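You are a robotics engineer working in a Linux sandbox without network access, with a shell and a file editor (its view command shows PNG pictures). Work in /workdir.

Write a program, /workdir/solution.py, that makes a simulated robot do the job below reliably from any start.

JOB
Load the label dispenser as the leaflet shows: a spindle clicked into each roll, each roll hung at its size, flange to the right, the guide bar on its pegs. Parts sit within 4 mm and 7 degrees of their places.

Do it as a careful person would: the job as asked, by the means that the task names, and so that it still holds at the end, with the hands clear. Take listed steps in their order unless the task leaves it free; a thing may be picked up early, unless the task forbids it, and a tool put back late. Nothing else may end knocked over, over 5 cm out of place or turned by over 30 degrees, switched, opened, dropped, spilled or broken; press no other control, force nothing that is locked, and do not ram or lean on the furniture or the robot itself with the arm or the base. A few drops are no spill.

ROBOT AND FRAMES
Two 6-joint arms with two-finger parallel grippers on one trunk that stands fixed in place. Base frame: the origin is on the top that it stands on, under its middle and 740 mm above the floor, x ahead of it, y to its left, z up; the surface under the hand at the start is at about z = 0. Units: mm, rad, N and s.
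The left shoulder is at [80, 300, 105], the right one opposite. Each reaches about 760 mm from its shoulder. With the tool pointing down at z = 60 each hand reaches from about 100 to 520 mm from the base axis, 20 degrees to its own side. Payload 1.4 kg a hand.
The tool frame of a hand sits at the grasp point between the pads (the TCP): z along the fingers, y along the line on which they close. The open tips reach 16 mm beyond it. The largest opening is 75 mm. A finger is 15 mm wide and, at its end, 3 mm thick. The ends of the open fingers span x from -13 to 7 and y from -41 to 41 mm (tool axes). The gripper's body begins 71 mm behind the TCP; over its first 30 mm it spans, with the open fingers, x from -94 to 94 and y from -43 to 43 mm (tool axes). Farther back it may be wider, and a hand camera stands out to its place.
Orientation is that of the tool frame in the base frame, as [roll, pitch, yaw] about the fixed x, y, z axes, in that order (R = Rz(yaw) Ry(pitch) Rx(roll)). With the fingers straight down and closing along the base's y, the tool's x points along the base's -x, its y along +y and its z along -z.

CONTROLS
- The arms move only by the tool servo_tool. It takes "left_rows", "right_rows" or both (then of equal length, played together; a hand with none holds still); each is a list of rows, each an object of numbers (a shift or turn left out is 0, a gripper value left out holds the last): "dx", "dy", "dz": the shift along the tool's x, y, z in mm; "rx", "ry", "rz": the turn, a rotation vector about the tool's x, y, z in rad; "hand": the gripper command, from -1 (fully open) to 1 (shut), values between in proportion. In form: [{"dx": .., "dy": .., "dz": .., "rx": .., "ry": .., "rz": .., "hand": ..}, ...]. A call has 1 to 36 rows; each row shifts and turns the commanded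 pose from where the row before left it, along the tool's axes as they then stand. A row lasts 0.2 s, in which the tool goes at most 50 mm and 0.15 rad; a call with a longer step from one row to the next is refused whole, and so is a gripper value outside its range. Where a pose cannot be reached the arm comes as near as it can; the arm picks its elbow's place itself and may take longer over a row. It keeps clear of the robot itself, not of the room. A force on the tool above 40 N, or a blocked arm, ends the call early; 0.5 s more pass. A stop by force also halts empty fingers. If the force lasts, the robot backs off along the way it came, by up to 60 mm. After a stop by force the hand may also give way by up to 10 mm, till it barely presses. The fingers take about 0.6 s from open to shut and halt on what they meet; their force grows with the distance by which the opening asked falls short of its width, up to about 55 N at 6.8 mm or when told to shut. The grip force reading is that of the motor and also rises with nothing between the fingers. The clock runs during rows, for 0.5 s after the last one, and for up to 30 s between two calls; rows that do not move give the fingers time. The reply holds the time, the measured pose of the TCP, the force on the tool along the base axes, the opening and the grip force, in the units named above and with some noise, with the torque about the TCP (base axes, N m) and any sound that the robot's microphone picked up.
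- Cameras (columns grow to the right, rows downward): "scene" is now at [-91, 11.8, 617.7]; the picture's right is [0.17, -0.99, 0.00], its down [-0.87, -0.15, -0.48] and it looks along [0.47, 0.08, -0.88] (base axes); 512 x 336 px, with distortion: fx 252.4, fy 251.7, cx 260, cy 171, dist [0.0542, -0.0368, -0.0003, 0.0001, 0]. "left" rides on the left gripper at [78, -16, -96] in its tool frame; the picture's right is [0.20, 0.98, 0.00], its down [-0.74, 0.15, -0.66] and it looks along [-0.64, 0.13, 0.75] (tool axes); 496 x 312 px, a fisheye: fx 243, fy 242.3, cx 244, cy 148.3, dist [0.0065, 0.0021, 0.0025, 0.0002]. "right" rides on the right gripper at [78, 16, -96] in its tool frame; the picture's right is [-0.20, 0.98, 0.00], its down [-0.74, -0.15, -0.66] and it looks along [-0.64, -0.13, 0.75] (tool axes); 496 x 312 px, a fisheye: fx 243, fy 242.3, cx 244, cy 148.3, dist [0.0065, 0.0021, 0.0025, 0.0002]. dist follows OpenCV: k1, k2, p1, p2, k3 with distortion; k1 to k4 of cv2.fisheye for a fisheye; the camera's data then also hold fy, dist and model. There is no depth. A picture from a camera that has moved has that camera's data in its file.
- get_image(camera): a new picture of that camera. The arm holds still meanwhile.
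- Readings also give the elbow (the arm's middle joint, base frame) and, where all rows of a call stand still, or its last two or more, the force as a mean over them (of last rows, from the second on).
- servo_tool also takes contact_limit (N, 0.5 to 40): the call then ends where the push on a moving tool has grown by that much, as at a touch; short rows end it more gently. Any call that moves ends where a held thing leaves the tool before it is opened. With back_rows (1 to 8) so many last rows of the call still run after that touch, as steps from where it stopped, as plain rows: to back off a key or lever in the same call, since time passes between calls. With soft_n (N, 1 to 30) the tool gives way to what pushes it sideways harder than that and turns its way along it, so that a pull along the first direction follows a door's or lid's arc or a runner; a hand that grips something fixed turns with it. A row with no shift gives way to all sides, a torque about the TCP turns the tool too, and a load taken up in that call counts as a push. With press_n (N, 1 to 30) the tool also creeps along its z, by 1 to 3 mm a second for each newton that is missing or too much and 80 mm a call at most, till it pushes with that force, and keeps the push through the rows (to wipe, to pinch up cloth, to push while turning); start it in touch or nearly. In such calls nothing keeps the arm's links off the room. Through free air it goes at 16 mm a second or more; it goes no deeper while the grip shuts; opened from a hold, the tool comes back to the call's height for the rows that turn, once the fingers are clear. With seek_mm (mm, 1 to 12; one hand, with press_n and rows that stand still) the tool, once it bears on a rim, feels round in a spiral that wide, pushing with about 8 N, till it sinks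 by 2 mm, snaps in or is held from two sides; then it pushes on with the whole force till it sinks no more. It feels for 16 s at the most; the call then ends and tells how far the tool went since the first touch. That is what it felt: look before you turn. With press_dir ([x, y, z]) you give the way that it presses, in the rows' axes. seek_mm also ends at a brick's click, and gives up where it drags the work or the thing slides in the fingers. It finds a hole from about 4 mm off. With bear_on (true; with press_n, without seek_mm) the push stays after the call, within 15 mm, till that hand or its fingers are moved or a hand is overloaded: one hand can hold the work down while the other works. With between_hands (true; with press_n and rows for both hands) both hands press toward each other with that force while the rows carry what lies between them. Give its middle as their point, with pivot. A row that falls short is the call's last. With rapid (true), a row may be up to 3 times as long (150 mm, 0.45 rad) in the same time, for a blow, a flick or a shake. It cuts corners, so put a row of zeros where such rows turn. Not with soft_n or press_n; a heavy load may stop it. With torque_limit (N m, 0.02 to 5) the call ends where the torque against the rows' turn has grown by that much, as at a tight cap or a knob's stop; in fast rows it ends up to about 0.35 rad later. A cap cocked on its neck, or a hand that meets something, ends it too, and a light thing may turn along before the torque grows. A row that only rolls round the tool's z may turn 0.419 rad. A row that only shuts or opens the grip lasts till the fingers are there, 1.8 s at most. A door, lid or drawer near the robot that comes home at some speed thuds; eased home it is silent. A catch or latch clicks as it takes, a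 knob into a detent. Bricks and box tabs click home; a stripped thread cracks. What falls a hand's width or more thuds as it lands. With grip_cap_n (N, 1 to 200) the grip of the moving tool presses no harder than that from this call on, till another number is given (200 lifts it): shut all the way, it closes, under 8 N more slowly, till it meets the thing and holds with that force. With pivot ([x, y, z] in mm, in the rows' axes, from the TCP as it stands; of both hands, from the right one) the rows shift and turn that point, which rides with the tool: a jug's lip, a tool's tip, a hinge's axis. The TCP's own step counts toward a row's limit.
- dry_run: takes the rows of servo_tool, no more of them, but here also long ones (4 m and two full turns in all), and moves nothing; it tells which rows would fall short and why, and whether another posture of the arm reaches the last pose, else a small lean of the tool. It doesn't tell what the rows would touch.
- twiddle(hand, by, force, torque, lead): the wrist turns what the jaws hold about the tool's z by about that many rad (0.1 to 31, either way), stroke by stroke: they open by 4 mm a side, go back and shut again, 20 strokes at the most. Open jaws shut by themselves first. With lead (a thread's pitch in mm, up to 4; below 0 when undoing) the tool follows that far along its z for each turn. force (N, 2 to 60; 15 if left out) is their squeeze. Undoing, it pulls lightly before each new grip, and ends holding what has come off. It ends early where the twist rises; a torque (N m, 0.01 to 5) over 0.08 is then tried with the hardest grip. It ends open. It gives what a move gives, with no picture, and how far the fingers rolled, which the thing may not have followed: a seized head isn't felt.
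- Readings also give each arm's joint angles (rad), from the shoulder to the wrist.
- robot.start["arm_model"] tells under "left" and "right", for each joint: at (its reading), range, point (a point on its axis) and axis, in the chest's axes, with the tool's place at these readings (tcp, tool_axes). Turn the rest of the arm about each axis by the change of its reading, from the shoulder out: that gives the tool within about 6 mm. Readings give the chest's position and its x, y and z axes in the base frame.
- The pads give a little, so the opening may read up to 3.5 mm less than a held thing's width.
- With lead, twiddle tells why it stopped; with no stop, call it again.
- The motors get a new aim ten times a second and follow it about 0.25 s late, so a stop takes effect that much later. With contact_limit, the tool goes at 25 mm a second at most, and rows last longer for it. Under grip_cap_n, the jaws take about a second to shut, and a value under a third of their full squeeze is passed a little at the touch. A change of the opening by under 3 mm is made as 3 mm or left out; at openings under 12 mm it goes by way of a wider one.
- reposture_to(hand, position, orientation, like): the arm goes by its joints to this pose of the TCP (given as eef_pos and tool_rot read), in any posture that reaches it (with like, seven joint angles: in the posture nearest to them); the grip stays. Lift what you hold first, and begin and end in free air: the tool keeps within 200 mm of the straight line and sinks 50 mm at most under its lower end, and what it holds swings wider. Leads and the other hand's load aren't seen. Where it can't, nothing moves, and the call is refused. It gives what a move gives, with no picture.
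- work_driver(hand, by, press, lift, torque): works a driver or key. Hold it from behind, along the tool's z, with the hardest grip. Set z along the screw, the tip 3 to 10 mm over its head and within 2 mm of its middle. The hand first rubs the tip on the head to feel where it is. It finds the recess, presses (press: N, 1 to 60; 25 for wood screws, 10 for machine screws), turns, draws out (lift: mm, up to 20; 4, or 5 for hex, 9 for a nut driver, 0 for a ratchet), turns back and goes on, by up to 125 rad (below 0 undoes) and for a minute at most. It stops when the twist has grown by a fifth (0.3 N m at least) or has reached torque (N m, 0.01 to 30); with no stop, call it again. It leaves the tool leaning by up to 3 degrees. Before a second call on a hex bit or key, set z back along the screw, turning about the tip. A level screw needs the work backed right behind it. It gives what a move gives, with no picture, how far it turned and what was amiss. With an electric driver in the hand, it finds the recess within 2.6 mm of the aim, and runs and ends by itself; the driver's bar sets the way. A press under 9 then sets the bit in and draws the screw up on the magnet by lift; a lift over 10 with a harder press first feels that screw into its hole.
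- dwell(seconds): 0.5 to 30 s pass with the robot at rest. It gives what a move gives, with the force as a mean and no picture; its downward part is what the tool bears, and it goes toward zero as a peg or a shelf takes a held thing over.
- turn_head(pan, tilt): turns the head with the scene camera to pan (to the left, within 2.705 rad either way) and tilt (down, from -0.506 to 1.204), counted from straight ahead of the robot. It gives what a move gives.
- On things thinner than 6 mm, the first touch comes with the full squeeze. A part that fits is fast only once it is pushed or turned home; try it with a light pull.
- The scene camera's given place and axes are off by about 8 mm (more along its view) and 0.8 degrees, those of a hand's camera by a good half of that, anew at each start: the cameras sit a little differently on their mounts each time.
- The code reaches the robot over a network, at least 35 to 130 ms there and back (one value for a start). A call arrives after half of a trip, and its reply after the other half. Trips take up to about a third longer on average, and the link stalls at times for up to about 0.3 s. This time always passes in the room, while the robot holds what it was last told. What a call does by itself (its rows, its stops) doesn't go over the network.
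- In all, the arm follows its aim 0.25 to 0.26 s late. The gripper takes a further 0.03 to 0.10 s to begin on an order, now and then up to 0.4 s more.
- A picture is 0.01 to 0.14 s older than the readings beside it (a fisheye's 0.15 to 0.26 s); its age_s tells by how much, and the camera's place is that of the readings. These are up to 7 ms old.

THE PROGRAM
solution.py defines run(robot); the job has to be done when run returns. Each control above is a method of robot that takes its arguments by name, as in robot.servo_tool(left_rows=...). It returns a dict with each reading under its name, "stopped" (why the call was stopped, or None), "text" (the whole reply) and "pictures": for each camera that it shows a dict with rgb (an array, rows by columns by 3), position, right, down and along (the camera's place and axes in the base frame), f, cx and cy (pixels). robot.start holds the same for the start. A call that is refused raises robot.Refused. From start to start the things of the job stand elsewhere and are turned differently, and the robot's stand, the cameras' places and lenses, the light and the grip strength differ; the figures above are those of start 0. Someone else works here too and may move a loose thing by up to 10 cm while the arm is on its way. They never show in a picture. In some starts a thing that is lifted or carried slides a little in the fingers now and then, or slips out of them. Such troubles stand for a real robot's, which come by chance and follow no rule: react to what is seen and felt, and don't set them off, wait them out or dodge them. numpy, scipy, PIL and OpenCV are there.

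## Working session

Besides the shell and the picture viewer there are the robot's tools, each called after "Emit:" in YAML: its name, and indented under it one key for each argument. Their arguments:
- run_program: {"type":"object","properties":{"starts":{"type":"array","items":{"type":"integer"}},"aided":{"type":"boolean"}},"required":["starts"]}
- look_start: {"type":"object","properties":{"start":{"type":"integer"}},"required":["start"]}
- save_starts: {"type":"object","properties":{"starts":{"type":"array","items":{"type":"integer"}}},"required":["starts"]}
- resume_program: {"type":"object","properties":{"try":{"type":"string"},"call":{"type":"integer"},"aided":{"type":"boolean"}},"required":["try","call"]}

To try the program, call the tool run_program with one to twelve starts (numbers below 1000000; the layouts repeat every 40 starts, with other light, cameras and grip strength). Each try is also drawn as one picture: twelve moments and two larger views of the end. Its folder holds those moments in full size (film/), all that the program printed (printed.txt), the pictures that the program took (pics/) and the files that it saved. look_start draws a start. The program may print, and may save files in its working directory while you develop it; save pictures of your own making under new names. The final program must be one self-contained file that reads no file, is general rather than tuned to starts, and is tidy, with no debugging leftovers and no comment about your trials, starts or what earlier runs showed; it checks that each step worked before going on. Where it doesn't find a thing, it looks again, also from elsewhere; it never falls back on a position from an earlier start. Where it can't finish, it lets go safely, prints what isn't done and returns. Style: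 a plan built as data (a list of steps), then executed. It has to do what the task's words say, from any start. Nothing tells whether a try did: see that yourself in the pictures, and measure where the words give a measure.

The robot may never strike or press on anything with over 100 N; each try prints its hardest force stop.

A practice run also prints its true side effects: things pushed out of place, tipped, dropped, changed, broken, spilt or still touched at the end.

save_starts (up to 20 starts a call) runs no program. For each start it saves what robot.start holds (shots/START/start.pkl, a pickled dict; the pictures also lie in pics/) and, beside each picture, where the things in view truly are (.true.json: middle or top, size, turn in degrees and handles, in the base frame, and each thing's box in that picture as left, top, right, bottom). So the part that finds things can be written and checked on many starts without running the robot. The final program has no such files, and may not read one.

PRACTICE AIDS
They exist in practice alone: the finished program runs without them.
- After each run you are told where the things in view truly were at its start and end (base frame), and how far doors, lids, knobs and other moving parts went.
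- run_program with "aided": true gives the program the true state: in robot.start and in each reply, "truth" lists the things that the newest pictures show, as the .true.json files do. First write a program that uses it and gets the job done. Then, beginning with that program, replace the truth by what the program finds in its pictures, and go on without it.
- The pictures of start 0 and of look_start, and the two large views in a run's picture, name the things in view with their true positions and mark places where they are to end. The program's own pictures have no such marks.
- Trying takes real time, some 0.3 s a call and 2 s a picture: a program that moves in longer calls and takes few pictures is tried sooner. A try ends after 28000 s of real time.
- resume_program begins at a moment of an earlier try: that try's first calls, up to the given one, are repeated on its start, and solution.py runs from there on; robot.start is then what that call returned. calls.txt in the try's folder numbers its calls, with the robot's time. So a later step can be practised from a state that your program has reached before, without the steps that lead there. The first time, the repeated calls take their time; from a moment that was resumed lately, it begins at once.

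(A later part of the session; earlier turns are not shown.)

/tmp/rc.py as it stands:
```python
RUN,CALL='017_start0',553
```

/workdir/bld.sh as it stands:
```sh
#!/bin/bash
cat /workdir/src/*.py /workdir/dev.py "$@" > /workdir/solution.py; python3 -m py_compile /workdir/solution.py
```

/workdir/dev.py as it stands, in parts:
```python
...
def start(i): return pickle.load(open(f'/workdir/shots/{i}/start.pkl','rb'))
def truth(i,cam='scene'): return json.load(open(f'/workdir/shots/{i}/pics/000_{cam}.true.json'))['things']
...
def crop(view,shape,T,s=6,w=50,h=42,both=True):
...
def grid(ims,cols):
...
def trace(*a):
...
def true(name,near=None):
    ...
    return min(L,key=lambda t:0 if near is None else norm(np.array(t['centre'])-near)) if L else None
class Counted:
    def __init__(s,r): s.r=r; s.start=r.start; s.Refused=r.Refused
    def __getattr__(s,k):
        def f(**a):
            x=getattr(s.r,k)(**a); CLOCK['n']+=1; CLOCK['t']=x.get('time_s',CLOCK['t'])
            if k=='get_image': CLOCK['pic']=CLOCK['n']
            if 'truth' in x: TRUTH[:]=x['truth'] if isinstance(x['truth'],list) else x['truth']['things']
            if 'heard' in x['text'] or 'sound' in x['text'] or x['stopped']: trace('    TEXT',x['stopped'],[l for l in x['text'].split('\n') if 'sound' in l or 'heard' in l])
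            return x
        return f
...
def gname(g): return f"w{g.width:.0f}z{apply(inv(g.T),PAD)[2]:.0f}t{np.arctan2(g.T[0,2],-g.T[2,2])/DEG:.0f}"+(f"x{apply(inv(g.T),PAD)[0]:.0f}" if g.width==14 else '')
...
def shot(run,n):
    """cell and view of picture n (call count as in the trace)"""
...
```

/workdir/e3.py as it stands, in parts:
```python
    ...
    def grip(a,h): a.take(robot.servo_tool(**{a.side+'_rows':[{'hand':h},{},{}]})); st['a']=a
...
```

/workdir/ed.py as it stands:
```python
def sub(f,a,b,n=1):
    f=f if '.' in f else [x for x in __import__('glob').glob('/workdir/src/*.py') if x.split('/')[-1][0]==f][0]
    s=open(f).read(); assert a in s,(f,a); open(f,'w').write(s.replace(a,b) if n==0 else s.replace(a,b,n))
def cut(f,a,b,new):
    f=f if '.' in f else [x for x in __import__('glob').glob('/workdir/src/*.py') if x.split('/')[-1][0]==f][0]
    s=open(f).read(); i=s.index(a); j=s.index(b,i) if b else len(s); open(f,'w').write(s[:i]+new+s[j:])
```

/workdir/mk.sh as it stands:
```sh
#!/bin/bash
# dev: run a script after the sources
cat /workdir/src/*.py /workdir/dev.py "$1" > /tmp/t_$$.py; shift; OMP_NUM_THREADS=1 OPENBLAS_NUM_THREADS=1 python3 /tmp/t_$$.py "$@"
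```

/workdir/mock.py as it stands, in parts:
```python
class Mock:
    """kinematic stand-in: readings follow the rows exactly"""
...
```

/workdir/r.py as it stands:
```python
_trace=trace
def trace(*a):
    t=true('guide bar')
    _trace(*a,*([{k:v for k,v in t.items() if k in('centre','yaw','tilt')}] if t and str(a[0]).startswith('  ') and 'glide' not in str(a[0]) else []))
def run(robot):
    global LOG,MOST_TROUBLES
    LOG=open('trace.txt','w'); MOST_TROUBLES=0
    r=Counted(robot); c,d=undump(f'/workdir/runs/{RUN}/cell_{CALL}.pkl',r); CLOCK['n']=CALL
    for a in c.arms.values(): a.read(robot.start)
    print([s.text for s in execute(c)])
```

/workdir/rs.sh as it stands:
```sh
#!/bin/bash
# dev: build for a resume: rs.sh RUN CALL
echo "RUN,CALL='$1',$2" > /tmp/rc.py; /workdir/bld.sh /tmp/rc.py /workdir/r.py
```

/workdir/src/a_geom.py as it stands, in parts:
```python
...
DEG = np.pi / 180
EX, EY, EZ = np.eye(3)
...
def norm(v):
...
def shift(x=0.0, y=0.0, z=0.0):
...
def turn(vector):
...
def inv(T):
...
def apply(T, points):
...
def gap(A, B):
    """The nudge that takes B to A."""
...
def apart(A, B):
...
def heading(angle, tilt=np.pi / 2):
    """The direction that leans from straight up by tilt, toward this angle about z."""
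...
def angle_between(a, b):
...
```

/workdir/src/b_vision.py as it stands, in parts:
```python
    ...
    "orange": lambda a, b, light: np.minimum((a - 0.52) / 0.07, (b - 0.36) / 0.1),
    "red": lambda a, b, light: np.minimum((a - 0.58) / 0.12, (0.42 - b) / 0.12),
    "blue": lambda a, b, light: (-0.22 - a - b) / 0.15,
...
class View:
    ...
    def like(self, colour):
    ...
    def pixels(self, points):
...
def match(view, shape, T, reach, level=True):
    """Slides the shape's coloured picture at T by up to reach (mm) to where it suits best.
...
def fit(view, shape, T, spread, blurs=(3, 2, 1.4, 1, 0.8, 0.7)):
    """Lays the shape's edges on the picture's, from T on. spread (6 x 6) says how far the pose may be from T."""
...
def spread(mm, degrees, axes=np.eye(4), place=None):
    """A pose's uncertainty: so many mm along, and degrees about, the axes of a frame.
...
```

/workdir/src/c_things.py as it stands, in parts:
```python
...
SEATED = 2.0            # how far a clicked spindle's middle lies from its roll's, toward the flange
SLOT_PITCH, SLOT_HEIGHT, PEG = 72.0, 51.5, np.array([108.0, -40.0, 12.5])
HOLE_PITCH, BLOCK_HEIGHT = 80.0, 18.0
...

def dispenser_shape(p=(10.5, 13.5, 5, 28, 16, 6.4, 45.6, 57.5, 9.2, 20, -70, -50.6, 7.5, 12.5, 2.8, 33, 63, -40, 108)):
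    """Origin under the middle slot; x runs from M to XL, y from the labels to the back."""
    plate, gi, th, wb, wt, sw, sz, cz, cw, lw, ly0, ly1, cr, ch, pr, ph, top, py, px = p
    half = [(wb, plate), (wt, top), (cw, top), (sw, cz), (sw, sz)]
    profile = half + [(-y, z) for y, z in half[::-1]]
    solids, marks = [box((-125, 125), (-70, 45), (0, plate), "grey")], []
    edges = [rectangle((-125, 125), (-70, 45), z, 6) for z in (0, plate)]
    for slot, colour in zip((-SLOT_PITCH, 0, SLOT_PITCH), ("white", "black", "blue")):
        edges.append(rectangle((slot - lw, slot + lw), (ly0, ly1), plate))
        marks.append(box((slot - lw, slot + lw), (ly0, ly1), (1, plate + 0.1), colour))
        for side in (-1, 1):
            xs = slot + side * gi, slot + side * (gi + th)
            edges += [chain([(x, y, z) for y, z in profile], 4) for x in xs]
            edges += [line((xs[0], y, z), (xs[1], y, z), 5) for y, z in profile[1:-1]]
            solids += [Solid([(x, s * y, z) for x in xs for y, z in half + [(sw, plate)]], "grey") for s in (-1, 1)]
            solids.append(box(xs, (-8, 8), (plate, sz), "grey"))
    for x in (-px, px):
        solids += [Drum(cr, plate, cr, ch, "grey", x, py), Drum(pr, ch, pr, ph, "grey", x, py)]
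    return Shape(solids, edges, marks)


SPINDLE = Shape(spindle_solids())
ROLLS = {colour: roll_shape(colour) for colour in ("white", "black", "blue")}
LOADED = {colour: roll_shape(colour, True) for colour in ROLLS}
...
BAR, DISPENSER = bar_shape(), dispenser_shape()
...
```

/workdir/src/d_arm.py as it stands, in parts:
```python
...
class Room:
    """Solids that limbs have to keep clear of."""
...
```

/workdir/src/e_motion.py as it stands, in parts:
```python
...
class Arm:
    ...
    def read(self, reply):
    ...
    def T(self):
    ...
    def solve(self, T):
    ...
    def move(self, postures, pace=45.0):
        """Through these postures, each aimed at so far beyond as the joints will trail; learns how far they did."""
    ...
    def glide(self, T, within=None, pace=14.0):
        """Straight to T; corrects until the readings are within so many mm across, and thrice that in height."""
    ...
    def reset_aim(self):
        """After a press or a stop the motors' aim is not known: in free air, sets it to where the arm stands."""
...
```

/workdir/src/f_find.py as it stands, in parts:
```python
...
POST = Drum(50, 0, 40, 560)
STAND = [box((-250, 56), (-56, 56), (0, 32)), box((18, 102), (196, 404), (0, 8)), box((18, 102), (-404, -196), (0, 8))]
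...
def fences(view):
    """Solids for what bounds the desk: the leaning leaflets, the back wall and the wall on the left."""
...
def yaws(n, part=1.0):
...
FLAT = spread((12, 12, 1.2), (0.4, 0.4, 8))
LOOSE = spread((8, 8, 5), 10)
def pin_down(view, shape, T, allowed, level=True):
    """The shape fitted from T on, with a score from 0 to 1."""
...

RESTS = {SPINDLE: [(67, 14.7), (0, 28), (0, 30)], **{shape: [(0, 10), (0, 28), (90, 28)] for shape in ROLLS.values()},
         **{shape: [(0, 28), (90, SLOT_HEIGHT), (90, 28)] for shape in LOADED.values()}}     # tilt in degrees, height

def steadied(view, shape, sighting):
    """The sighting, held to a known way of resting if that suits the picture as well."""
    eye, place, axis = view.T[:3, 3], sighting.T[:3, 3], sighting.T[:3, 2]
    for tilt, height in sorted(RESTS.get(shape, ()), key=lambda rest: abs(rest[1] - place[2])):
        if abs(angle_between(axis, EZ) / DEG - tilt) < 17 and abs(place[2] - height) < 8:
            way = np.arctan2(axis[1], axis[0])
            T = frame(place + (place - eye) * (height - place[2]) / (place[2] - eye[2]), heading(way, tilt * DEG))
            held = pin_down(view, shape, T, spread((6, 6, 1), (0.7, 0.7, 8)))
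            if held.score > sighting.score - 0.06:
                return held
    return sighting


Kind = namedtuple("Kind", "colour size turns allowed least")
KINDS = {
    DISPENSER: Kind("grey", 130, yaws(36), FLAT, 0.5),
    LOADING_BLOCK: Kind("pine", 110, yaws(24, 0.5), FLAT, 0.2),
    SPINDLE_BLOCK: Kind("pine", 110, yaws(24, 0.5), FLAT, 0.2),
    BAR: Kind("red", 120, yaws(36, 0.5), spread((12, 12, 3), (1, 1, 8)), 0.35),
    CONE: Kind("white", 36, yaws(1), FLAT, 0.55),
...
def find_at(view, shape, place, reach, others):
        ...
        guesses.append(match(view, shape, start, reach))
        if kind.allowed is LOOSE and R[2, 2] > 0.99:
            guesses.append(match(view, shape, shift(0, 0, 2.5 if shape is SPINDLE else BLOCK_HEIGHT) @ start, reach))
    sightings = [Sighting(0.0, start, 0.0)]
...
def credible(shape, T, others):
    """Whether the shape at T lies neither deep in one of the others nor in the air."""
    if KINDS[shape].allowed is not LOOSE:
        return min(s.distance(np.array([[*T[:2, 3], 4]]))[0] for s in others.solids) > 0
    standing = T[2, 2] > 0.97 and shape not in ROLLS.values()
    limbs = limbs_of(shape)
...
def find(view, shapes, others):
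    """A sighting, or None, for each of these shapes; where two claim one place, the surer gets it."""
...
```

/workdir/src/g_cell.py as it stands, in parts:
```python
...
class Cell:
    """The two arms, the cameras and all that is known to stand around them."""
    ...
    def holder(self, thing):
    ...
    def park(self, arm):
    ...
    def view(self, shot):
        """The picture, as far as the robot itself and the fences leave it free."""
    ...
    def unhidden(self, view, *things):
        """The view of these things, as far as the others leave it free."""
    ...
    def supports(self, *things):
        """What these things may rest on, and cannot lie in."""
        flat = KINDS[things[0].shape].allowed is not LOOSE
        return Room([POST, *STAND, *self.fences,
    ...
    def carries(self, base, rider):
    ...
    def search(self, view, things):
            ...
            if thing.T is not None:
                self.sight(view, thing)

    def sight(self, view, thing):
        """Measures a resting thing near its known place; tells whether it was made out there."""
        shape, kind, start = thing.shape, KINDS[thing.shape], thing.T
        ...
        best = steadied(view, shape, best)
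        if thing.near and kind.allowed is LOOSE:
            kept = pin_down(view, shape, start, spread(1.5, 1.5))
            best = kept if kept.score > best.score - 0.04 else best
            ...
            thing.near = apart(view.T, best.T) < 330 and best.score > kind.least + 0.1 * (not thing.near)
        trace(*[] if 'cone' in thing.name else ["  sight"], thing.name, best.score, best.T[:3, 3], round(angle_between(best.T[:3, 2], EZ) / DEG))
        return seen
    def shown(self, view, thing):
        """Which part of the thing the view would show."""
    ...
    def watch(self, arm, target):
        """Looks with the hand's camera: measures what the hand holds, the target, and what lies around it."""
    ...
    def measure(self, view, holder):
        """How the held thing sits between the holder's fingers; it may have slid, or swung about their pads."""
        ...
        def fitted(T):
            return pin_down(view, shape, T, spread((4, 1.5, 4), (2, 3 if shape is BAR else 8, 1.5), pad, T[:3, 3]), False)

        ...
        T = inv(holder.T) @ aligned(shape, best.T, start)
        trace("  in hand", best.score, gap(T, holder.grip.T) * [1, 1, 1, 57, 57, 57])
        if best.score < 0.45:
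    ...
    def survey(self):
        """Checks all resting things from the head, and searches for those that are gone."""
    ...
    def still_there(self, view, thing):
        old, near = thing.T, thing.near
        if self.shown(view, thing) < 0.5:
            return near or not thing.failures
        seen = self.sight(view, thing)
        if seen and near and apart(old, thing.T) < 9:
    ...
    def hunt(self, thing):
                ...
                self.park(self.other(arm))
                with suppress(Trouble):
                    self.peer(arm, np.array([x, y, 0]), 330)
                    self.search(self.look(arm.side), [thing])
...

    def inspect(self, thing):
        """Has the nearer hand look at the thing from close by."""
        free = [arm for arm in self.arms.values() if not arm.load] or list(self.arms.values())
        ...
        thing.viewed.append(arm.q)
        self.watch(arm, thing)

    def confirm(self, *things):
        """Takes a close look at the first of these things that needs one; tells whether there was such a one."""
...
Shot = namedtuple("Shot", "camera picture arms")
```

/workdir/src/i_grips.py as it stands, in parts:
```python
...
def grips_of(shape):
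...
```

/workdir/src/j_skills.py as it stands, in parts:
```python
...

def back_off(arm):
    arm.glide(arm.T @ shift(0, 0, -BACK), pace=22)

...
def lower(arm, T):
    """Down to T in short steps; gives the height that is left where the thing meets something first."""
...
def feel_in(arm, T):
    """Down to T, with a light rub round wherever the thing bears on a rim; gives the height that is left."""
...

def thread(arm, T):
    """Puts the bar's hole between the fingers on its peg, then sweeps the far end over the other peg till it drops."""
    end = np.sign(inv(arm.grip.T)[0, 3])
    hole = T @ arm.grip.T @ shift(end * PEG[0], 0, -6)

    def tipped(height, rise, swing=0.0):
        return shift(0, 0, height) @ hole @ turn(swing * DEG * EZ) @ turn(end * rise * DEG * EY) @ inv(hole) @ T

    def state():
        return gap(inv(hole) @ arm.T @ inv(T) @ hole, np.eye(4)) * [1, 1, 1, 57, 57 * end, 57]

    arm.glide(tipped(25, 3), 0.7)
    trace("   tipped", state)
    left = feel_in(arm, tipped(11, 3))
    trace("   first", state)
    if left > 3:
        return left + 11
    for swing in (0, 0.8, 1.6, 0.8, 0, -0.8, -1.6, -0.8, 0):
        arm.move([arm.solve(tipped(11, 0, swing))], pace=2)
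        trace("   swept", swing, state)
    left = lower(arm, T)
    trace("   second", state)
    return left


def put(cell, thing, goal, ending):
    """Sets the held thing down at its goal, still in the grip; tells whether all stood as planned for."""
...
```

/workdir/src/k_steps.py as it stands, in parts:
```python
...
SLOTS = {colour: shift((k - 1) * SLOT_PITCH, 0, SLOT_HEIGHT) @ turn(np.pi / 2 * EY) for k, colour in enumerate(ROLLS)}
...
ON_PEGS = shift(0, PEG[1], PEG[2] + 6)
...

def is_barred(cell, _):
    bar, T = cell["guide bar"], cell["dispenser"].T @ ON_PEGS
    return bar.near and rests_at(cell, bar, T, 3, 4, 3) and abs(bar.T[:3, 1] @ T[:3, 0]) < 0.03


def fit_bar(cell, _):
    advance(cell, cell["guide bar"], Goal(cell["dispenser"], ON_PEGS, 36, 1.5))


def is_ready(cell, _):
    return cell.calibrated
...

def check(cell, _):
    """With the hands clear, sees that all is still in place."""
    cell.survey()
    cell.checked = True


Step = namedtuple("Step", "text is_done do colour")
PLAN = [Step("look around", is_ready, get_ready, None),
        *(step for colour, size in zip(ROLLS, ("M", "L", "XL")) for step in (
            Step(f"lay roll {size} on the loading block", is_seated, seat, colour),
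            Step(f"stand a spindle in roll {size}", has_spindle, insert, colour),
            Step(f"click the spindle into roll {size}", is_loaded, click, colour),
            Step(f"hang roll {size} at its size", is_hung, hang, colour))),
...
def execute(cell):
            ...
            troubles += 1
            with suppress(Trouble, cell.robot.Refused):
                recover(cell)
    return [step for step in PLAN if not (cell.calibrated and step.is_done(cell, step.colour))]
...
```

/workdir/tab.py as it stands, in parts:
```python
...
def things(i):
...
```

View /workdir/v/a.png

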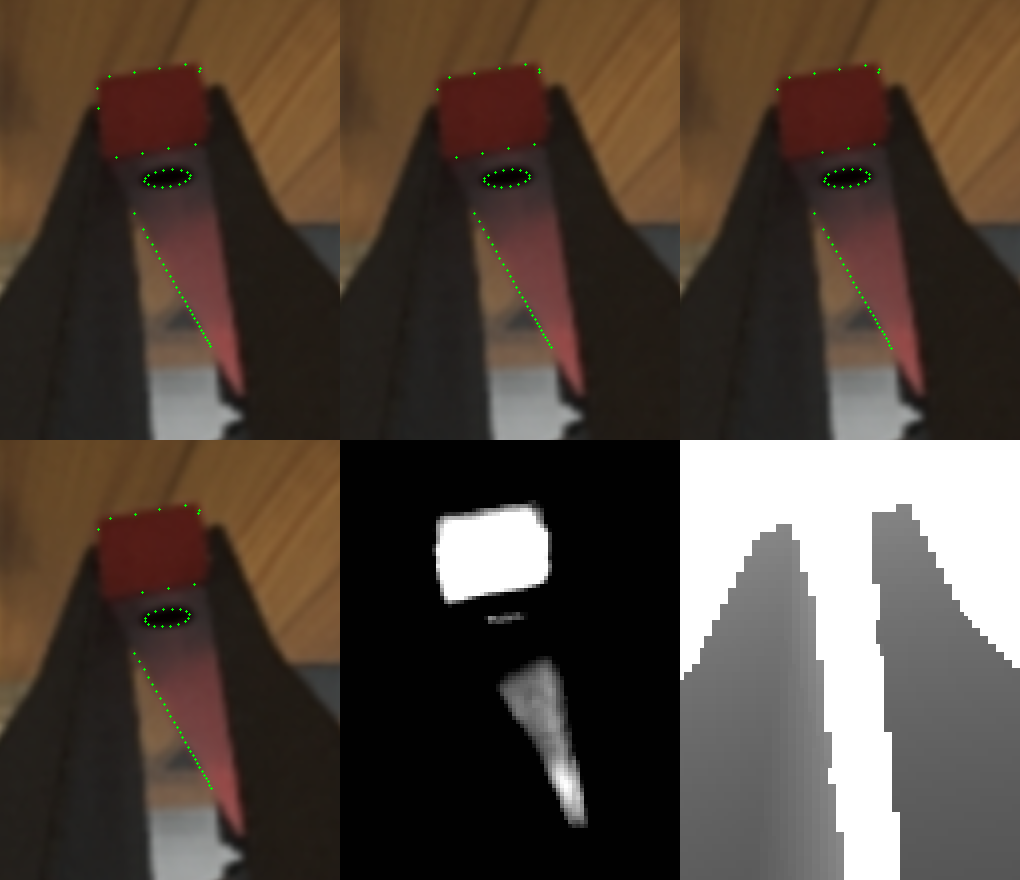

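```bash
cd /workdir && cat sv.py | head -40; python3 - <<'E'
from ed import *
sub('b','np.minimum((a - 0.58) / 0.12, (0.42 - b) / 0.12)','np.minimum((a - b - 0.15) / 0.15, (0.4 - b) / 0.12)')
sub('g','spread((4, 1.5, 4), (2, 3 if shape is BAR else 8, 1.5), pad','spread((4, 1.5, 4), (1, 3 if shape is BAR else 8, 1), pad')
E
cat > t.py <<'E'
c,v=shot('018_start0',574); b=c['guide bar']; a=c.holder(b); a.grip=grips_of(BAR)[1]
for k in range(2): c.measure(v,a); print(gname(a.grip))
for run,ns in (('017_start3',(469,548,551)),):
  for n in ns:
    c,v=shot(run,n); t=time.time()
    for a in c.arms.values():
        if a.load: c.measure(v,a); print(n,gname(a.grip),time.time()-t)
exec(open('/workdir/mock.py').read())
out=[]
for i in range(40):
    r=Mock(i); c=Cell(r); sh=Shot('scene',r.start['pictures']['scene'],{s:(a.q,75) for s,a in c.arms.items()}); c.fences=fences(c.view(sh))
    s=find(c.view(sh),[BAR],Room([POST,*STAND,*c.fences]))[0]; t=[t for t in truth(i) if t['name']=='guide bar']
    out.append((round(s.score,2),round(norm(s.T[:2,3]-t[0]['centre'][:2]))) if s and t else (i,bool(s),len(t)))
print(out)
E
./mk.sh t.py
```

```text
sys.path.insert(0,'/workdir')
from tab import things as alltruth
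class R: pass
def truepose(t):
    T=shift(*t['centre'])@turn(t['yaw']*DEG*EZ)
    return T@shift(0,12.5,-32) if t['name']=='dispenser base' else T
def scenes(a):
    i=int(a.split('start')[1].split('/')[0]) if 'start' in a else int(a)
    r=R(); r.start=start(i%40); c=Cell(r)
    if 'start' in a:
        q=np.array([0,-.5,2.0,.3,np.pi/2,0]) if '007' in a else HOME
        p=picture(sorted(glob.glob(f'runs/{a}/pics/*_scene.png'))[1]); c.woods['scene']=wood_tones(p); sh=Shot('scene',p,{s:(q,75) for s in BASES})
    else: sh=Shot('scene',r.start['pictures']['scene'],{s:(a.q,75) for s,a in c.arms.items()})
    c.fences=fences(c.view(sh))
    if 'start' not in a: c.fences[1]=box((-400,900),(640,900),(0,900))
    return i%40,c,c.view(sh)
ims=[]
for a in sys.argv[1:]:
    t0=time.time(); i,c,w=scenes(a); O=c.fences+STAND; T=alltruth(i); im=None; out=f'{i}:'
    N={DISPENSER:'dispenser base',LOADING_BLOCK:'loading block',SPINDLE_BLOCK:'spindle block',BAR:'guide bar',SPINDLE:'roll spindle',CONE:'cone holder',DISH:'cone dish'}
    for group in ([DISPENSER],[BAR],[LOADING_BLOCK],[SPINDLE_BLOCK],[*ROLLS.values()]+[SPINDLE]*3+[CONE]*3+[DISH]*3):
        S=find(w,group,Room(O)); new=[]
        for s,shape in zip(S,group):
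            out+=' '+shape_name(shape)[:2]
            if not s: out+='--'; continue
            new+=Thing('',shape,s.T).solids(); name=N.get(shape,'label roll')
            d=[(norm(truepose(t)[:2,3]-s.T[:2,3]),t) for t in T if t['name']==name]; d,t=min(d,key=lambda x:x[0]) if d else (-1,None)
            out+=f'({100*s.score:.0f},{d:.0f}'+(f",t{angle_between(s.T[:3,2],EZ)/DEG:.0f}/{t['tilt']}" if KINDS[shape].allowed is LOOSE else '')+')'
            im=draw(w,shape,s.T,2,im)
        O=O+new; w=w.behind(new,0)
    print(out,round(time.time()-t0,1)); ims.append(im[60:520])
cv2.imwrite('v/a.png',grid(ims[:6],2))
[0s c0 p0]   in hand 0.87 [-2.72 -1.58 -0.69  0.37 -0.6   0.63]
w14z5t-29x-112
[0s c0 p0]   in hand 0.87 [ 0.06 -0.57  1.26  0.16  0.44  0.21]
w14z5t-30x-113
[0s c0 p0]   in hand 0.79 [-1.29 -0.43  4.87  1.2   0.83 -0.1 ]
469 w14z7t-9x-47 0.14204764366149902
[0s c0 p0]   in hand 0.82 [ 4.13  0.89  3.35 -1.01  0.73 -0.09]
548 w14z9t-9x40 0.1387193202972412
[0s c0 p0]   in hand 0.86 [ 0.9  -0.48 -2.51 -0.23  0.68 -0.06]
551 w14z5t-10x39 0.14264440536499023
[(0.71, 10), (0.72, 6), (0.8, 10), (0.74, 9), (0.78, 8), (0.78, 9), (0.75, 9), (0.68, 4), (0.76, 4), (0.75, 3), (0.73, 2), (0.77, 16), (0.74, 3), (0.81, 4), (0.77, 7), (0.73, 18), (0.74, 9), (0.74, 10), (0.73, 8), (0.76, 14), (0.72, 9), (0.72, 10), (0.79, 11), (0.73, 10), (0.68, 11), (0.66, 1), (0.72, 6), (0.78, 8), (0.8, 10), (0.73, 1), (0.68, 7), (0.77, 10), (0.73, 14), (0.78, 9), (0.78, 22), (0.77, 1), (0.73, 2), (0.78, 17), (0.73, 11), (0.72, 8)]
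```

```bash
cd /workdir && ./rs.sh 017_start0 553
```

```text
(no output)
```

Emit:
resume_program:
  try: "017_start0"
  call: 553
  aided: true

```text
start 0: the program ran to its end; ended at 962 s after 24 calls; force stops 0; side effects: none; picture: runs/019_start0/film.png
truly, at the start (base frame, mm): dispenser base middle [290.0, 24.0, 32.0], turned -86.0 degrees; label roll middle [257.0, 266.0, 28.0], turned -78.0 degrees; label roll middle [432.0, 170.0, 10.0], turned 10.0 degrees; label roll middle [179.0, 250.0, 28.0], turned 22.0 degrees; guide bar middle [156.0, 67.0, 6.0], turned 112.0 degrees; roll spindle middle [299.0, -214.0, 15.0], turned 105.0 degrees; roll spindle middle [429.0, -271.0, 15.0], turned -68.0 degrees; roll spindle middle [427.0, -34.0, 15.0], turned -33.0 degrees; cone holder middle [400.0, -322.0, 21.0], turned -90.0 degrees; cone holder middle [315.0, -322.0, 21.0], turned -90.0 degrees; cone dish middle [399.0, -405.0, 6.0], turned -90.0 degrees; loading block middle [257.0, 266.0, 9.0], turned -78.0 degrees; cone dish middle [307.0, -405.0, 6.0], turned -90.0 degrees; cone holder middle [230.0, -322.0, 21.0], turned -90.0 degrees; spindle block middle [310.0, -150.0, 9.0], turned -90.0 degrees; cone dish middle [215.0, -405.0, 6.0], turned -90.0 degrees
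truly, at the end (base frame, mm): dispenser base middle [290.0, 24.0, 32.0], turned -86.0 degrees; label roll middle [297.0, 98.0, 52.0], turned -176.0 degrees; label roll middle [303.0, 26.0, 52.0], turned 4.0 degrees; label roll middle [308.0, -45.0, 52.0], turned -176.0 degrees; guide bar middle [161.0, 48.0, 6.0], turned 112.0 degrees; roll spindle middle [303.0, 24.0, 52.0], turned -176.0 degrees; roll spindle middle [308.0, -46.0, 52.0], turned 4.0 degrees; roll spindle middle [297.0, 96.0, 52.0], turned -176.0 degrees
put the guide bar on its pegs: the right arm was stopped: stopped in row 4 (right hand): the held thing left the tool; the commanded pose is now the measured one
['hang roll L at its size', 'put the guide bar on its pegs', 'check the work, with the hands clear']
```

```bash
cd /workdir && cat runs/019_start0/trace.txt | sed "s/'centre': //; s/'yaw'://; s/'tilt'://" | cut -c1-150
```

```text
[0s c553 p0] == put the guide bar on its pegs
[929s c557 p557]   sight guide bar 0.89 [154.56  66.44   7.35] 0 {[156.0, 67.0, 6.0],  112.0,  0}
[929s c557 p557] == put the guide bar on its pegs
[929s c557 p557] guide bar take R w14z6t-30x-110 tilt30 c2.3
[941s c562 p562]   sight guide bar 0.78 [153.32  64.83   6.12] 1 {[156.0, 67.0, 6.0],  112.0,  0}
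[947s c566 p562]   shut right 13.2 {[156.0, 67.0, 6.0],  111.0,  0}
[952s c570 p570]   in hand 0.85 [-2.93 -0.19  2.01  0.03  0.12  0.17] {[155.0, 64.0, 62.0],  111.0,  1}
[952s c570 p570] == put the guide bar on its pegs
[952s c570 p570] guide bar put R w14z6t-30x-114 tilt30 c1.5
[953s c571 p570]     TEXT stopped in row 4 (right hand): the held thing left the tool; the commanded pose is now the measured one [] {[161.0, 48.0, 6.
[953s c571 p570] TROUBLE the right arm was stopped: stopped in row 4 (right hand): the held thing left the tool; the commanded pose is now the measure
[961s c577 p577]   sight dispenser 0.73 [302.07  25.38   0.09] 0 {[161.0, 48.0, 6.0],  112.0,  0}
[961s c577 p577]   sight loading block 0.88 [255.55 266.     0.01] 0 {[161.0, 48.0, 6.0],  112.0,  0}
[961s c577 p577]   sight spindle block 0.87 [ 309.34 -150.57   -0.21] 0 {[161.0, 48.0, 6.0],  112.0,  0}
[961s c577 p577]   sight white roll 0.57 [296.09  98.22  52.48] 91 {[161.0, 48.0, 6.0],  112.0,  0}
[961s c577 p577]   sight black roll 0.4 [302.96  25.28  51.52] 90 {[161.0, 48.0, 6.0],  112.0,  0}
[961s c577 p577]   sight blue roll 0.54 [308.38 -44.73  51.61] 89 {[161.0, 48.0, 6.0],  112.0,  0}
[961s c577 p577]   sight black roll 0.5 [319.13  24.26  27.96] 90 {[161.0, 48.0, 6.0],  112.0,  0}
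```

```bash
cd /workdir && cat > t.py <<'E'
ims=[]
for run,n in (('019_start0',577),('017_start3',476),('017_start3',527),('017_start0',345)):
    c,v=shot(run,n); r=c['black roll']; r.T=c['dispenser'].T@SLOTS['black']; w=c.unhidden(v,r)
    f=fit(w,r.shape,r.T,spread(1.5,1.5),(1.5,1,.8,.7)); print(f.support,f.seen,match(w,r.shape,f.T,0)[:2],match(w,r.shape,r.T,9)[:2])
    k=40 if apart(v.T,r.T)>400 else 66; s=400//(2*k)
    u=v.pixels(r.T[:3,3]).round().astype(int); sl=np.s_[max(u[1]-k,0):u[1]+k,u[0]-k:u[0]+k]
    ims+=[crop(w,r.shape,f.T,s,k,k,False),cv2.resize(np.dstack([v.like('black')*127+128]*2+[v.like('orange')*127+128])[sl].astype(np.uint8),None,fx=s,fy=s,interpolation=0)]
cv2.imwrite('v/a.png',grid(ims,4))
E
./mk.sh t.py
```

```text
0.7956628546952907 0.9878419452887538 (309.0906677246094, 0.19639599323272705) (318.5549011230469, 0.21273402869701385)
0.7696151790215506 0.9818181818181818 (342.634765625, 0.21926654875278473) (374.83251953125, 0.2532694339752197)
0.7707376519268205 0.7647058823529411 (1330.7161865234375, 0.5686192512512207) (1324.6820068359375, 0.5701048374176025)
0.637959451206092 0.8719211822660099 (1128.379150390625, 0.5234344601631165) (1181.7486572265625, 0.5460881590843201)
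```

View /workdir/v/a.png

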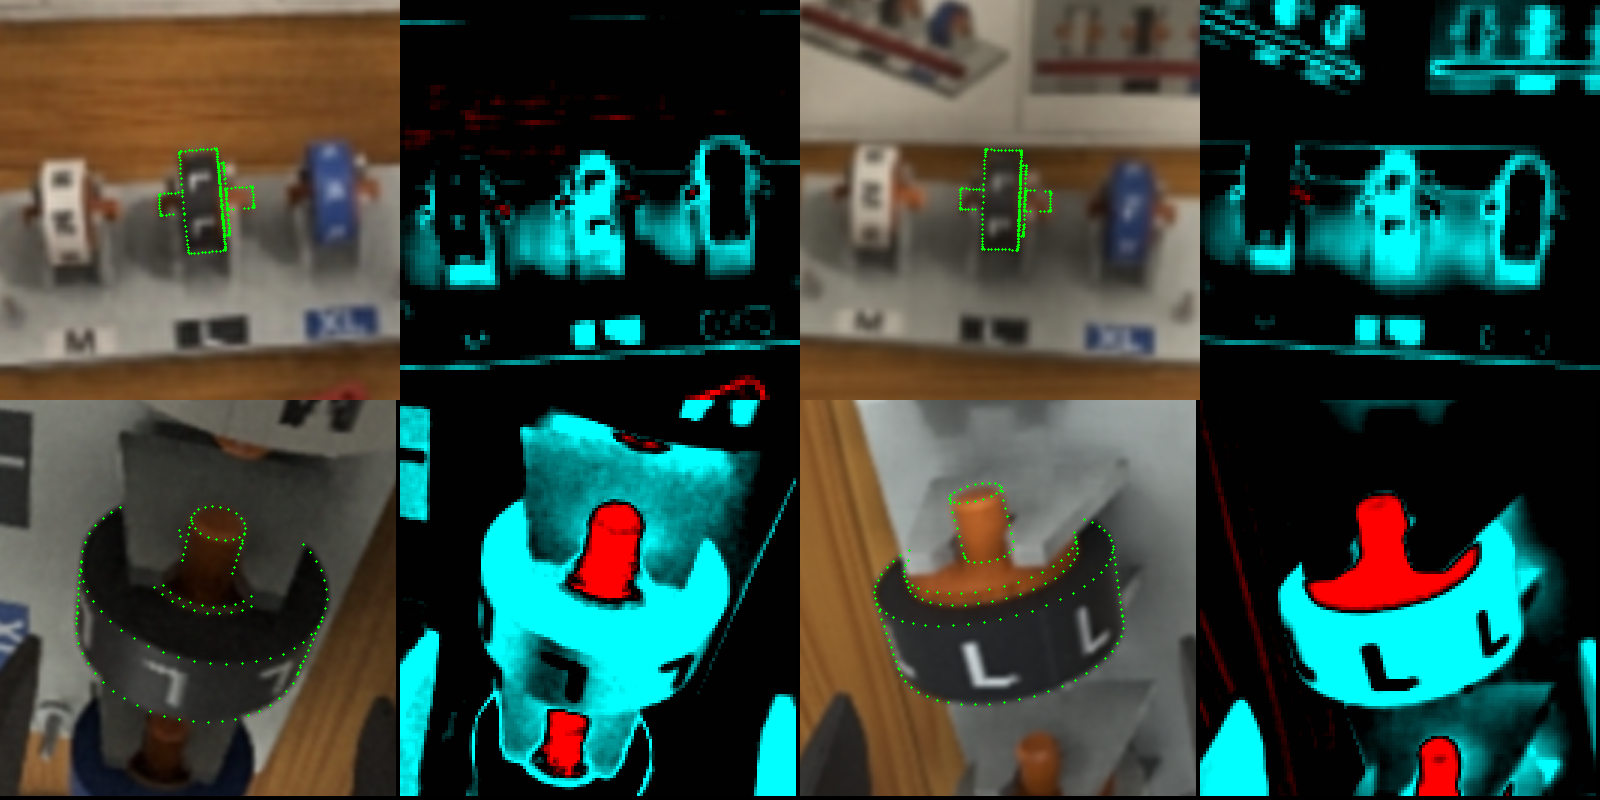

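```bash
cd /workdir && python3 - <<'E'
from ed import *
sub('g','''        if self.shown(view, thing) < 0.5:
            return near or not thing.failures
''','''        if self.shown(view, thing) < 0.5 or (near and self.carries(self["dispenser"], thing)):
            return near or not thing.failures
''')
sub('f','DISPENSER: Kind("grey", 130, yaws(36), FLAT, 0.5)','DISPENSER: Kind("grey", 130, yaws(36), FLAT, 0.42)')
sub('r.py','MOST_TROUBLES=0','MOST_TROUBLES=2')
E
./rs.sh 017_start0 553
```

```text
(no output)
```

Emit:
resume_program:
  try: "017_start0"
  call: 553
  aided: true

```text
start 0: the program ran to its end; ended at 1140 s after 132 calls; force stops 0; side effects: none; picture: runs/020_start0/film.png
truly, at the start (base frame, mm): dispenser base middle [290.0, 24.0, 32.0], turned -86.0 degrees; label roll middle [257.0, 266.0, 28.0], turned -78.0 degrees; label roll middle [432.0, 170.0, 10.0], turned 10.0 degrees; label roll middle [179.0, 250.0, 28.0], turned 22.0 degrees; guide bar middle [156.0, 67.0, 6.0], turned 112.0 degrees; roll spindle middle [299.0, -214.0, 15.0], turned 105.0 degrees; roll spindle middle [429.0, -271.0, 15.0], turned -68.0 degrees; roll spindle middle [427.0, -34.0, 15.0], turned -33.0 degrees; cone holder middle [400.0, -322.0, 21.0], turned -90.0 degrees; cone holder middle [315.0, -322.0, 21.0], turned -90.0 degrees; cone dish middle [399.0, -405.0, 6.0], turned -90.0 degrees; loading block middle [257.0, 266.0, 9.0], turned -78.0 degrees; cone dish middle [307.0, -405.0, 6.0], turned -90.0 degrees; cone holder middle [230.0, -322.0, 21.0], turned -90.0 degrees; spindle block middle [310.0, -150.0, 9.0], turned -90.0 degrees; cone dish middle [215.0, -405.0, 6.0], turned -90.0 degrees
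truly, at the end (base frame, mm): dispenser base middle [290.0, 24.0, 32.0], turned -86.0 degrees; label roll middle [297.0, 98.0, 52.0], turned -176.0 degrees; label roll middle [303.0, 26.0, 52.0], turned 4.0 degrees; label roll middle [308.0, -45.0, 52.0], turned -176.0 degrees; guide bar middle [263.0, 22.0, 21.0], turned 94.0 degrees; roll spindle middle [303.0, 24.0, 52.0], turned -176.0 degrees; roll spindle middle [308.0, -46.0, 52.0], turned 4.0 degrees; roll spindle middle [297.0, 96.0, 52.0], turned -176.0 degrees
put the guide bar on its pegs: the guide bar is not where it was
put the guide bar on its pegs: the left arm was stopped: stopped in row 4 (left hand): the held thing left the tool; the commanded pose is now the measured one
put the guide bar on its pegs: the guide bar is not to be found
['put the guide bar on its pegs', 'check the work, with the hands clear']
```

```bash
cd /workdir && cat runs/020_start0/trace.txt | sed "s/'centre': //; s/'yaw'://; s/'tilt'://; s/\.0,/,/g" | grep -v -e "sight .*block" -e "sight .* roll"| cut -c1-130
```

```text
[0s c553 p0] == put the guide bar on its pegs
[929s c557 p557]   sight guide bar 0.89 [154.56  66.44   7.35] 0 {[156, 67, 6.0],  112,  0}
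[929s c557 p557] == put the guide bar on its pegs
[929s c557 p557] guide bar take R w14z6t-30x-110 tilt30 c2.3
[941s c562 p562]   sight guide bar 0.8 [153.37  67.03   4.96] 2 {[156, 67, 6.0],  112,  0}
[948s c567 p562]   shut right 13.2 {[155, 67, 6.0],  111,  0}
[953s c571 p571]   in hand 0.85 [-1.26 -0.24  0.65 -0.11  0.26  0.24] {[156, 64, 62.0],  111,  1}
[953s c571 p571] == put the guide bar on its pegs
[953s c571 p571] guide bar put R w14z5t-30x-112 tilt30 c2.0
[957s c574 p574]   in hand 0.84 [ 1.35 -0.3  -0.55 -0.1   0.39  0.21] {[264, 16, 81.0],  94,  2}
[957s c574 p574]   sight dispenser 0.78 [302.4   25.26  -0.63] 0 {[264, 16, 81.0],  94,  2}
[960s c577 p577]   in hand 0.81 [-0.16 -0.11  0.01 -0.06 -0.06  0.17] {[265, 20, 57.0],  94,  2}
[960s c577 p577]   sight dispenser 0.75 [300.74  26.53  -0.28] 0 {[265, 20, 57.0],  94,  2}
[966s c582 p577]       glide [-0.76  0.17 -0.21  0.31 -0.02  0.2 ]
[966s c583 p577]       glide [-1.16  0.15 -0.36  0.1   0.23  0.1 ]
[967s c584 p577]       glide [0.21 0.1  0.18 0.1  0.29 0.01]
[969s c585 p577]    tipped [-0.35 -0.03 24.37  0.13  2.9   0.16] {[260, 23, 51.0],  95,  4}
[970s c586 p577]    lower [-0.23 -0.69  6.02] [ 0.4 -0.4  2.7] {[261, 23, 44.0],  95,  4}
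[972s c587 p577]    lower [ 0.92 -0.89 -1.56] [-1.9 -0.9  0.4] {[263, 22, 36.0],  94,  3}
[972s c587 p577]    first [-1.11 -0.79  9.38  0.09  2.49 -0.23] {[263, 22, 36.0],  94,  3}
[975s c588 p577]    swept 0 [-0.74 -0.19  9.52  0.09 -0.25 -0.29] {[262, 22, 31.0],  94,  1}
[977s c589 p577]    swept 0.8 [-1.38 -1.57 12.06  0.01 -0.24 -0.12] {[263, 23, 33.0],  95,  1}
[980s c590 p577]    swept 1.6 [-0.53 -1.26 12.27  0.08 -0.12  0.31] {[263, 23, 33.0],  95,  1}
[982s c591 p577]    swept 0.8 [ 0.02 -0.9  12.06  0.04 -0.01  0.44] {[263, 23, 33.0],  95,  1}
[984s c592 p577]    swept 0 [-0.24 -0.05 10.79 -0.21 -0.    0.18] {[262, 23, 32.0],  94,  1}
[986s c593 p577]    swept -0.8 [-1.16  0.34  9.52 -0.4  -0.35 -0.35] {[263, 22, 30.0],  94,  1}
[988s c594 p577]    swept -1.6 [-0.84  0.28 10.   -0.45 -0.29 -0.5 ] {[263, 22, 30.0],  94,  1}
[990s c595 p577]    swept -0.8 [-1.77 -0.42 10.23 -0.36 -0.35 -0.73] {[263, 22, 30.0],  94,  1}
[993s c596 p577]    swept 0 [-1.04 -0.69 11.7  -0.1  -0.24 -0.3 ] {[262, 23, 32.0],  94,  1}
[995s c597 p577]    lower [ 0.05 -0.12  4.52] [-0.3 -0.8  1.5] {[262, 23, 25.0],  94,  1}
[996s c598 p577]    lower [ 0.96 -0.81  0.17] [-0.4  0.1  2.7] {[262, 23, 21.0],  94,  1}
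[996s c598 p577]    second [-0.89 -0.87  0.18  0.03 -0.01  0.04] {[262, 23, 21.0],  94,  1}
[1001s c602 p602]   sight dispenser 0.7 [302.87  24.51   0.62] 0 {[262, 22, 21.0],  94,  0}
[1001s c602 p602]   sight guide bar 0.67 [262.55  25.2   19.21] 1 {[262, 22, 21.0],  94,  0}
[1001s c602 p602] == put the guide bar on its pegs
[1001s c602 p602] guide bar take L w14z4t30x112 tilt29 c2.0
[1012s c607 p607]   sight dispenser 0.76 [301.49  25.47  -0.34] 0 {[262, 22, 21.0],  94,  0}
[1012s c607 p607]   sight guide bar 0.0 [259.48  20.88  17.39] 1 {[262, 22, 21.0],  94,  0}
[1012s c607 p607] TROUBLE the guide bar is not where it was
[1024s c614 p614]   sight dispenser 0.66 [304.08  25.1   -0.2 ] 0 {[262, 22, 21.0],  94,  0}
[1024s c614 p614]   sight guide bar 0.81 [260.73  25.64  20.84] 2 {[262, 22, 21.0],  94,  0}
[1024s c614 p614] == put the guide bar on its pegs
[1031s c617 p617]   sight dispenser 0.66 [300.41  24.26   0.23] 0 {[262, 22, 21.0],  94,  0}
[1031s c617 p617]   sight guide bar 0.93 [260.14  25.64  20.2 ] 1 {[262, 22, 21.0],  94,  0}
[1031s c617 p617] == put the guide bar on its pegs
[1031s c617 p617] guide bar take L w14z4t30x112 tilt29 c2.2
[1036s c620 p620]   sight dispenser 0.79 [302.45  26.95  -0.23] 0 {[262, 22, 21.0],  94,  0}
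[1036s c620 p620]   sight guide bar 0.41 [260.63  31.45  18.88] 1 {[262, 22, 21.0],  94,  0}
[1036s c620 p620] == put the guide bar on its pegs
[1036s c620 p620] guide bar take L w14z4t30x112 tilt29 c1.9
[1037s c622 p622]   sight dispenser 0.77 [302.93  27.03  -0.19] 0 {[262, 22, 21.0],  94,  0}
[1037s c622 p622]   sight guide bar 0.38 [260.96  31.42  18.69] 1 {[262, 22, 21.0],  94,  0}
[1044s c627 p622]   shut left 12.8 {[263, 22, 21.0],  94,  0}
[1048s c629 p622]     TEXT stopped in row 4 (left hand): the held thing left the tool; the commanded pose is now the measured one 
[1048s c629 p622] TROUBLE the left arm was stopped: stopped in row 4 (left hand): the held thing left the tool; the commanded pose
[1060s c636 p636]   sight dispenser 0.5 [302.8   25.29  -0.12] 0 {[263, 22, 21.0],  94,  0}
[1060s c636 p636] == put the guide bar on its pegs
[1067s c639 p639]   sight dispenser 0.56 [301.3   24.49   0.13] 0 {[263, 22, 21.0],  94,  0}
[1067s c639 p639] == put the guide bar on its pegs
[1074s c642 p642]   sight dispenser 0.49 [302.63  25.42   0.01] 0 {[263, 22, 21.0],  94,  0}
[1130s c679 p679] TROUBLE the guide bar is not to be found
[1140s c685 p685]   sight dispenser 0.49 [302.78  25.48   0.04] 0 {[263, 22, 21.0],  94,  0}
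```

```bash
cd /workdir && python3 - <<'E'
from ed import *
sub('c','np.array([108.0, -40.0, 12.5])','np.array([108.0, -40.0, 14.6])')
sub('c','7.5, 12.5, 2.8, 33, 63','7.5, 14.6, 2.8, 33, 63')
cut('j','def thread(','def put(','''def thread(arm, T):
    """Puts the bar's hole between the fingers on its peg, then sweeps the far end over the other peg till it is caught."""
    end = np.sign(inv(arm.grip.T)[0, 3])
    hole = T @ arm.grip.T @ shift(end * PEG[0], 0, -6)

    def tipped(height, rise, swing=0.0):
        return shift(0, 0, height) @ hole @ turn(swing * DEG * EZ) @ turn(end * rise * DEG * EY) @ inv(hole) @ T

    arm.glide(tipped(23, 3), 0.8)
    left = feel_in(arm, tipped(9, 3))
    if left > 3:
        return left + 9
    swings = []
    for swing in (0, 1.6, -1.6, 1.6, -2.4, 2.4, -1.6, 1.6):
        arm.move([arm.solve(tipped(9, 0, swing))], pace=2)
        swings.append((swing, gap(arm.T, T)[5] / DEG))
        trace("   swept", swings[-1], gap(arm.T, T)[:3])
        if len(swings) > 2:
            told, done = np.abs(np.subtract(*swings[-2:]))
            if told - done > 1.5:
                arm.glide(tipped(9, 0))
                return lower(arm, T)
    return 18


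''')
sub('k','ON_PEGS, 36, 1.5)','ON_PEGS, 34)')
cut('k','def is_barred','def fit_bar','''def is_barred(cell, _):
    """Level, this low and in line with the pegs, the bar can only lie with them in its holes."""
    bar = cell["guide bar"]
    if not bar.near or cell.holder(bar):
        return False
    ends = apply(inv(cell["dispenser"].T @ ON_PEGS) @ bar.T, [PEG[0] * EX, -PEG[0] * EX])
    return (np.abs(ends) < (PEG[0] + 15, 5, 7)).all()


''')
cut('k','def check(','Step = ','''def check(cell, _):
    """Sees from close by that all is still in place, and takes the hands clear."""
    cell.survey()
    dispenser, parts = cell["dispenser"], [thing for thing in cell.things if thing.shape in (BAR, *LOADED.values())]
    cell.subjects = (dispenser,)
    cell.inspect(dispenser, parts)
    for arm in cell.arms.values():
        cell.park(arm)
    cell.checked = True


''')
sub('g','def inspect(self, thing):\n        """Has the nearer hand look at the thing from close by."""','def inspect(self, thing, riders=()):\n        """Has the nearer hand look at the thing, and at those that ride on it, from close by."""')
sub('g','''        self.watch(arm, thing)

    def confirm''','''        view = self.watch(arm, thing)
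        for rider in riders:
            rider.near = rider.T is not None and self.sight(view, rider)

    def confirm''')
sub('g','''                self.sight(view, thing)

    def measure''','''                self.sight(view, thing)
        return view

    def measure''')
sub('g','flat = KINDS[things[0].shape].allowed is not LOOSE','flat = KINDS[things[0].shape].allowed is FLAT')
sub('g','if thing.near and kind.allowed is LOOSE:\n            kept = pin_down(view, shape, start, spread(1.5, 1.5))','if thing.near and kind.allowed is not FLAT:\n            kept = pin_down(view, shape, start, spread(1.5, 30 / shape.radius))')
sub('f','''    if KINDS[shape].allowed is not LOOSE:''','''    if KINDS[shape].allowed is FLAT:''')
sub('f','standing = T[2, 2] > 0.97 and shape not in ROLLS.values()','standing = T[2, 2] > 0.97 and shape in (SPINDLE, *LOADED.values())')
sub('f','''        if kind.allowed is LOOSE and R[2, 2] > 0.99:
            guesses.append(match(view, shape, shift(0, 0, 2.5 if shape is SPINDLE else BLOCK_HEIGHT) @ start, reach))''','''        if kind.allowed is not FLAT and R[2, 2] > 0.99:
            guesses.append(match(view, shape, shift(0, 0, 2.5 if shape is SPINDLE else BLOCK_HEIGHT) @ start, reach))''')
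sub('f','RESTS = {SPINDLE: [(67, 14.7), (0, 28), (0, 30)], **{shape: [(0, 10), (0, 28), (90, 28)] for shape in ROLLS.values()},\n','RESTS = {SPINDLE: [(67, 14.7), (0, 28), (0, 30)], BAR: [(0, 6), (0, PEG[2] + 6)],\n         **{shape: [(0, 10), (0, 28), (90, 28)] for shape in ROLLS.values()},\n')
sub('f','heading(way, tilt * DEG))\n            held = pin_down(view, shape, T, spread((6, 6, 1), (0.7, 0.7, 8)))','heading(way, tilt * DEG),\n                      sighting.T[:3, 1])\n            held = pin_down(view, shape, T, spread((6, 6, 1), (15 / shape.radius, 15 / shape.radius, 8)))')
sub('k','''        with suppress(Trouble):
            if arm.load and arm.T[2, 3] < 100:''','''        with suppress(Trouble, cell.robot.Refused):
            if arm.load and arm.T[2, 3] < 100:''')
sub('k','''                back_off(arm)
        arm.reset_aim()''','''                back_off(arm)
            arm.reset_aim()''')
sub('g','''round(angle_between(best.T[:3, 2], EZ) / DEG))''','''round(angle_between(best.T[:3, 2], EZ) / DEG), lambda: err(thing, best.T))''')
sub('g','''gap(T, holder.grip.T) * [1, 1, 1, 57, 57, 57])''','''gap(T, holder.grip.T) * [1, 1, 1, 57, 57, 57], lambda: err(holder.load, best.T))''')
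sub('dev.py','class Counted:','''def err(thing,T):
    t=true(thing.name.split()[-1] if 'block' not in thing.name else thing.name,T[:3,3]) if thing.name!='spindle' else true('roll spindle',T[:3,3])
    if thing.name.endswith('roll'): t=true('label roll',T[:3,3])
    if thing.name=='dispenser': t=true('dispenser base'); T=T@shift(0,-12.5,32)
    if 'block' in thing.name: T=T@shift(0,0,9)
    return f"err {(T[:3,3]-t['centre']).round(1)} t{t['tilt']}" if t else ''
class Counted:''')
E
cat > t.py <<'E'
print([round(s.radius) for s in (SPINDLE,BAR,ROLLS['blue'],LOADED['blue'])])
E
./mk.sh t.py; ./rs.sh 017_start3 454
```

```text
[18, 75, 23, 22]
```

Emit:
resume_program:
  try: "017_start3"
  call: 454
  aided: true

```text
start 3: the program ran to its end; ended at 834 s after 47 calls; force stops 0; side effects: none; picture: runs/021_start3/film.png
truly, at the start (base frame, mm): dispenser base middle [332.0, -29.0, 32.0], turned -94.0 degrees; label roll middle [204.0, 304.0, 10.0], turned 104.0 degrees; label roll middle [286.0, 243.0, 25.0], turned 80.0 degrees; label roll middle [128.0, 196.0, 28.0], turned -114.0 degrees; guide bar middle [172.0, -63.0, 6.0], turned 106.0 degrees; roll spindle middle [183.0, -247.0, 28.0], turned 90.0 degrees; roll spindle middle [263.0, -247.0, 28.0], turned 90.0 degrees; roll spindle middle [343.0, -247.0, 28.0], turned 90.0 degrees; cone holder middle [350.0, -372.0, 21.0], turned -90.0 degrees; spindle block middle [263.0, -247.0, 9.0], turned -90.0 degrees; cone holder middle [265.0, -372.0, 21.0], turned -90.0 degrees; cone dish middle [349.0, -455.0, 6.0], turned -90.0 degrees; loading block middle [235.0, 199.0, 9.0], turned -85.0 degrees; cone dish middle [257.0, -455.0, 6.0], turned -90.0 degrees; cone holder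 middle [180.0, -372.0, 21.0], turned -90.0 degrees; thread stand leaflet middle [534.0, -550.0, 133.0], turned -90.0 degrees
truly, at the end (base frame, mm): dispenser base middle [332.0, -29.0, 32.0], turned -94.0 degrees; label roll middle [350.0, 43.0, 52.0], turned -4.0 degrees; label roll middle [344.0, -29.0, 52.0], turned 176.0 degrees; label roll middle [339.0, -100.0, 52.0], turned -4.0 degrees; guide bar middle [304.0, -27.0, 21.0], turned 86.0 degrees; roll spindle middle [343.0, -31.0, 52.0], turned -4.0 degrees; roll spindle middle [350.0, 41.0, 52.0], turned 176.0 degrees; roll spindle middle [339.0, -102.0, 52.0], turned -4.0 degrees
[]
```

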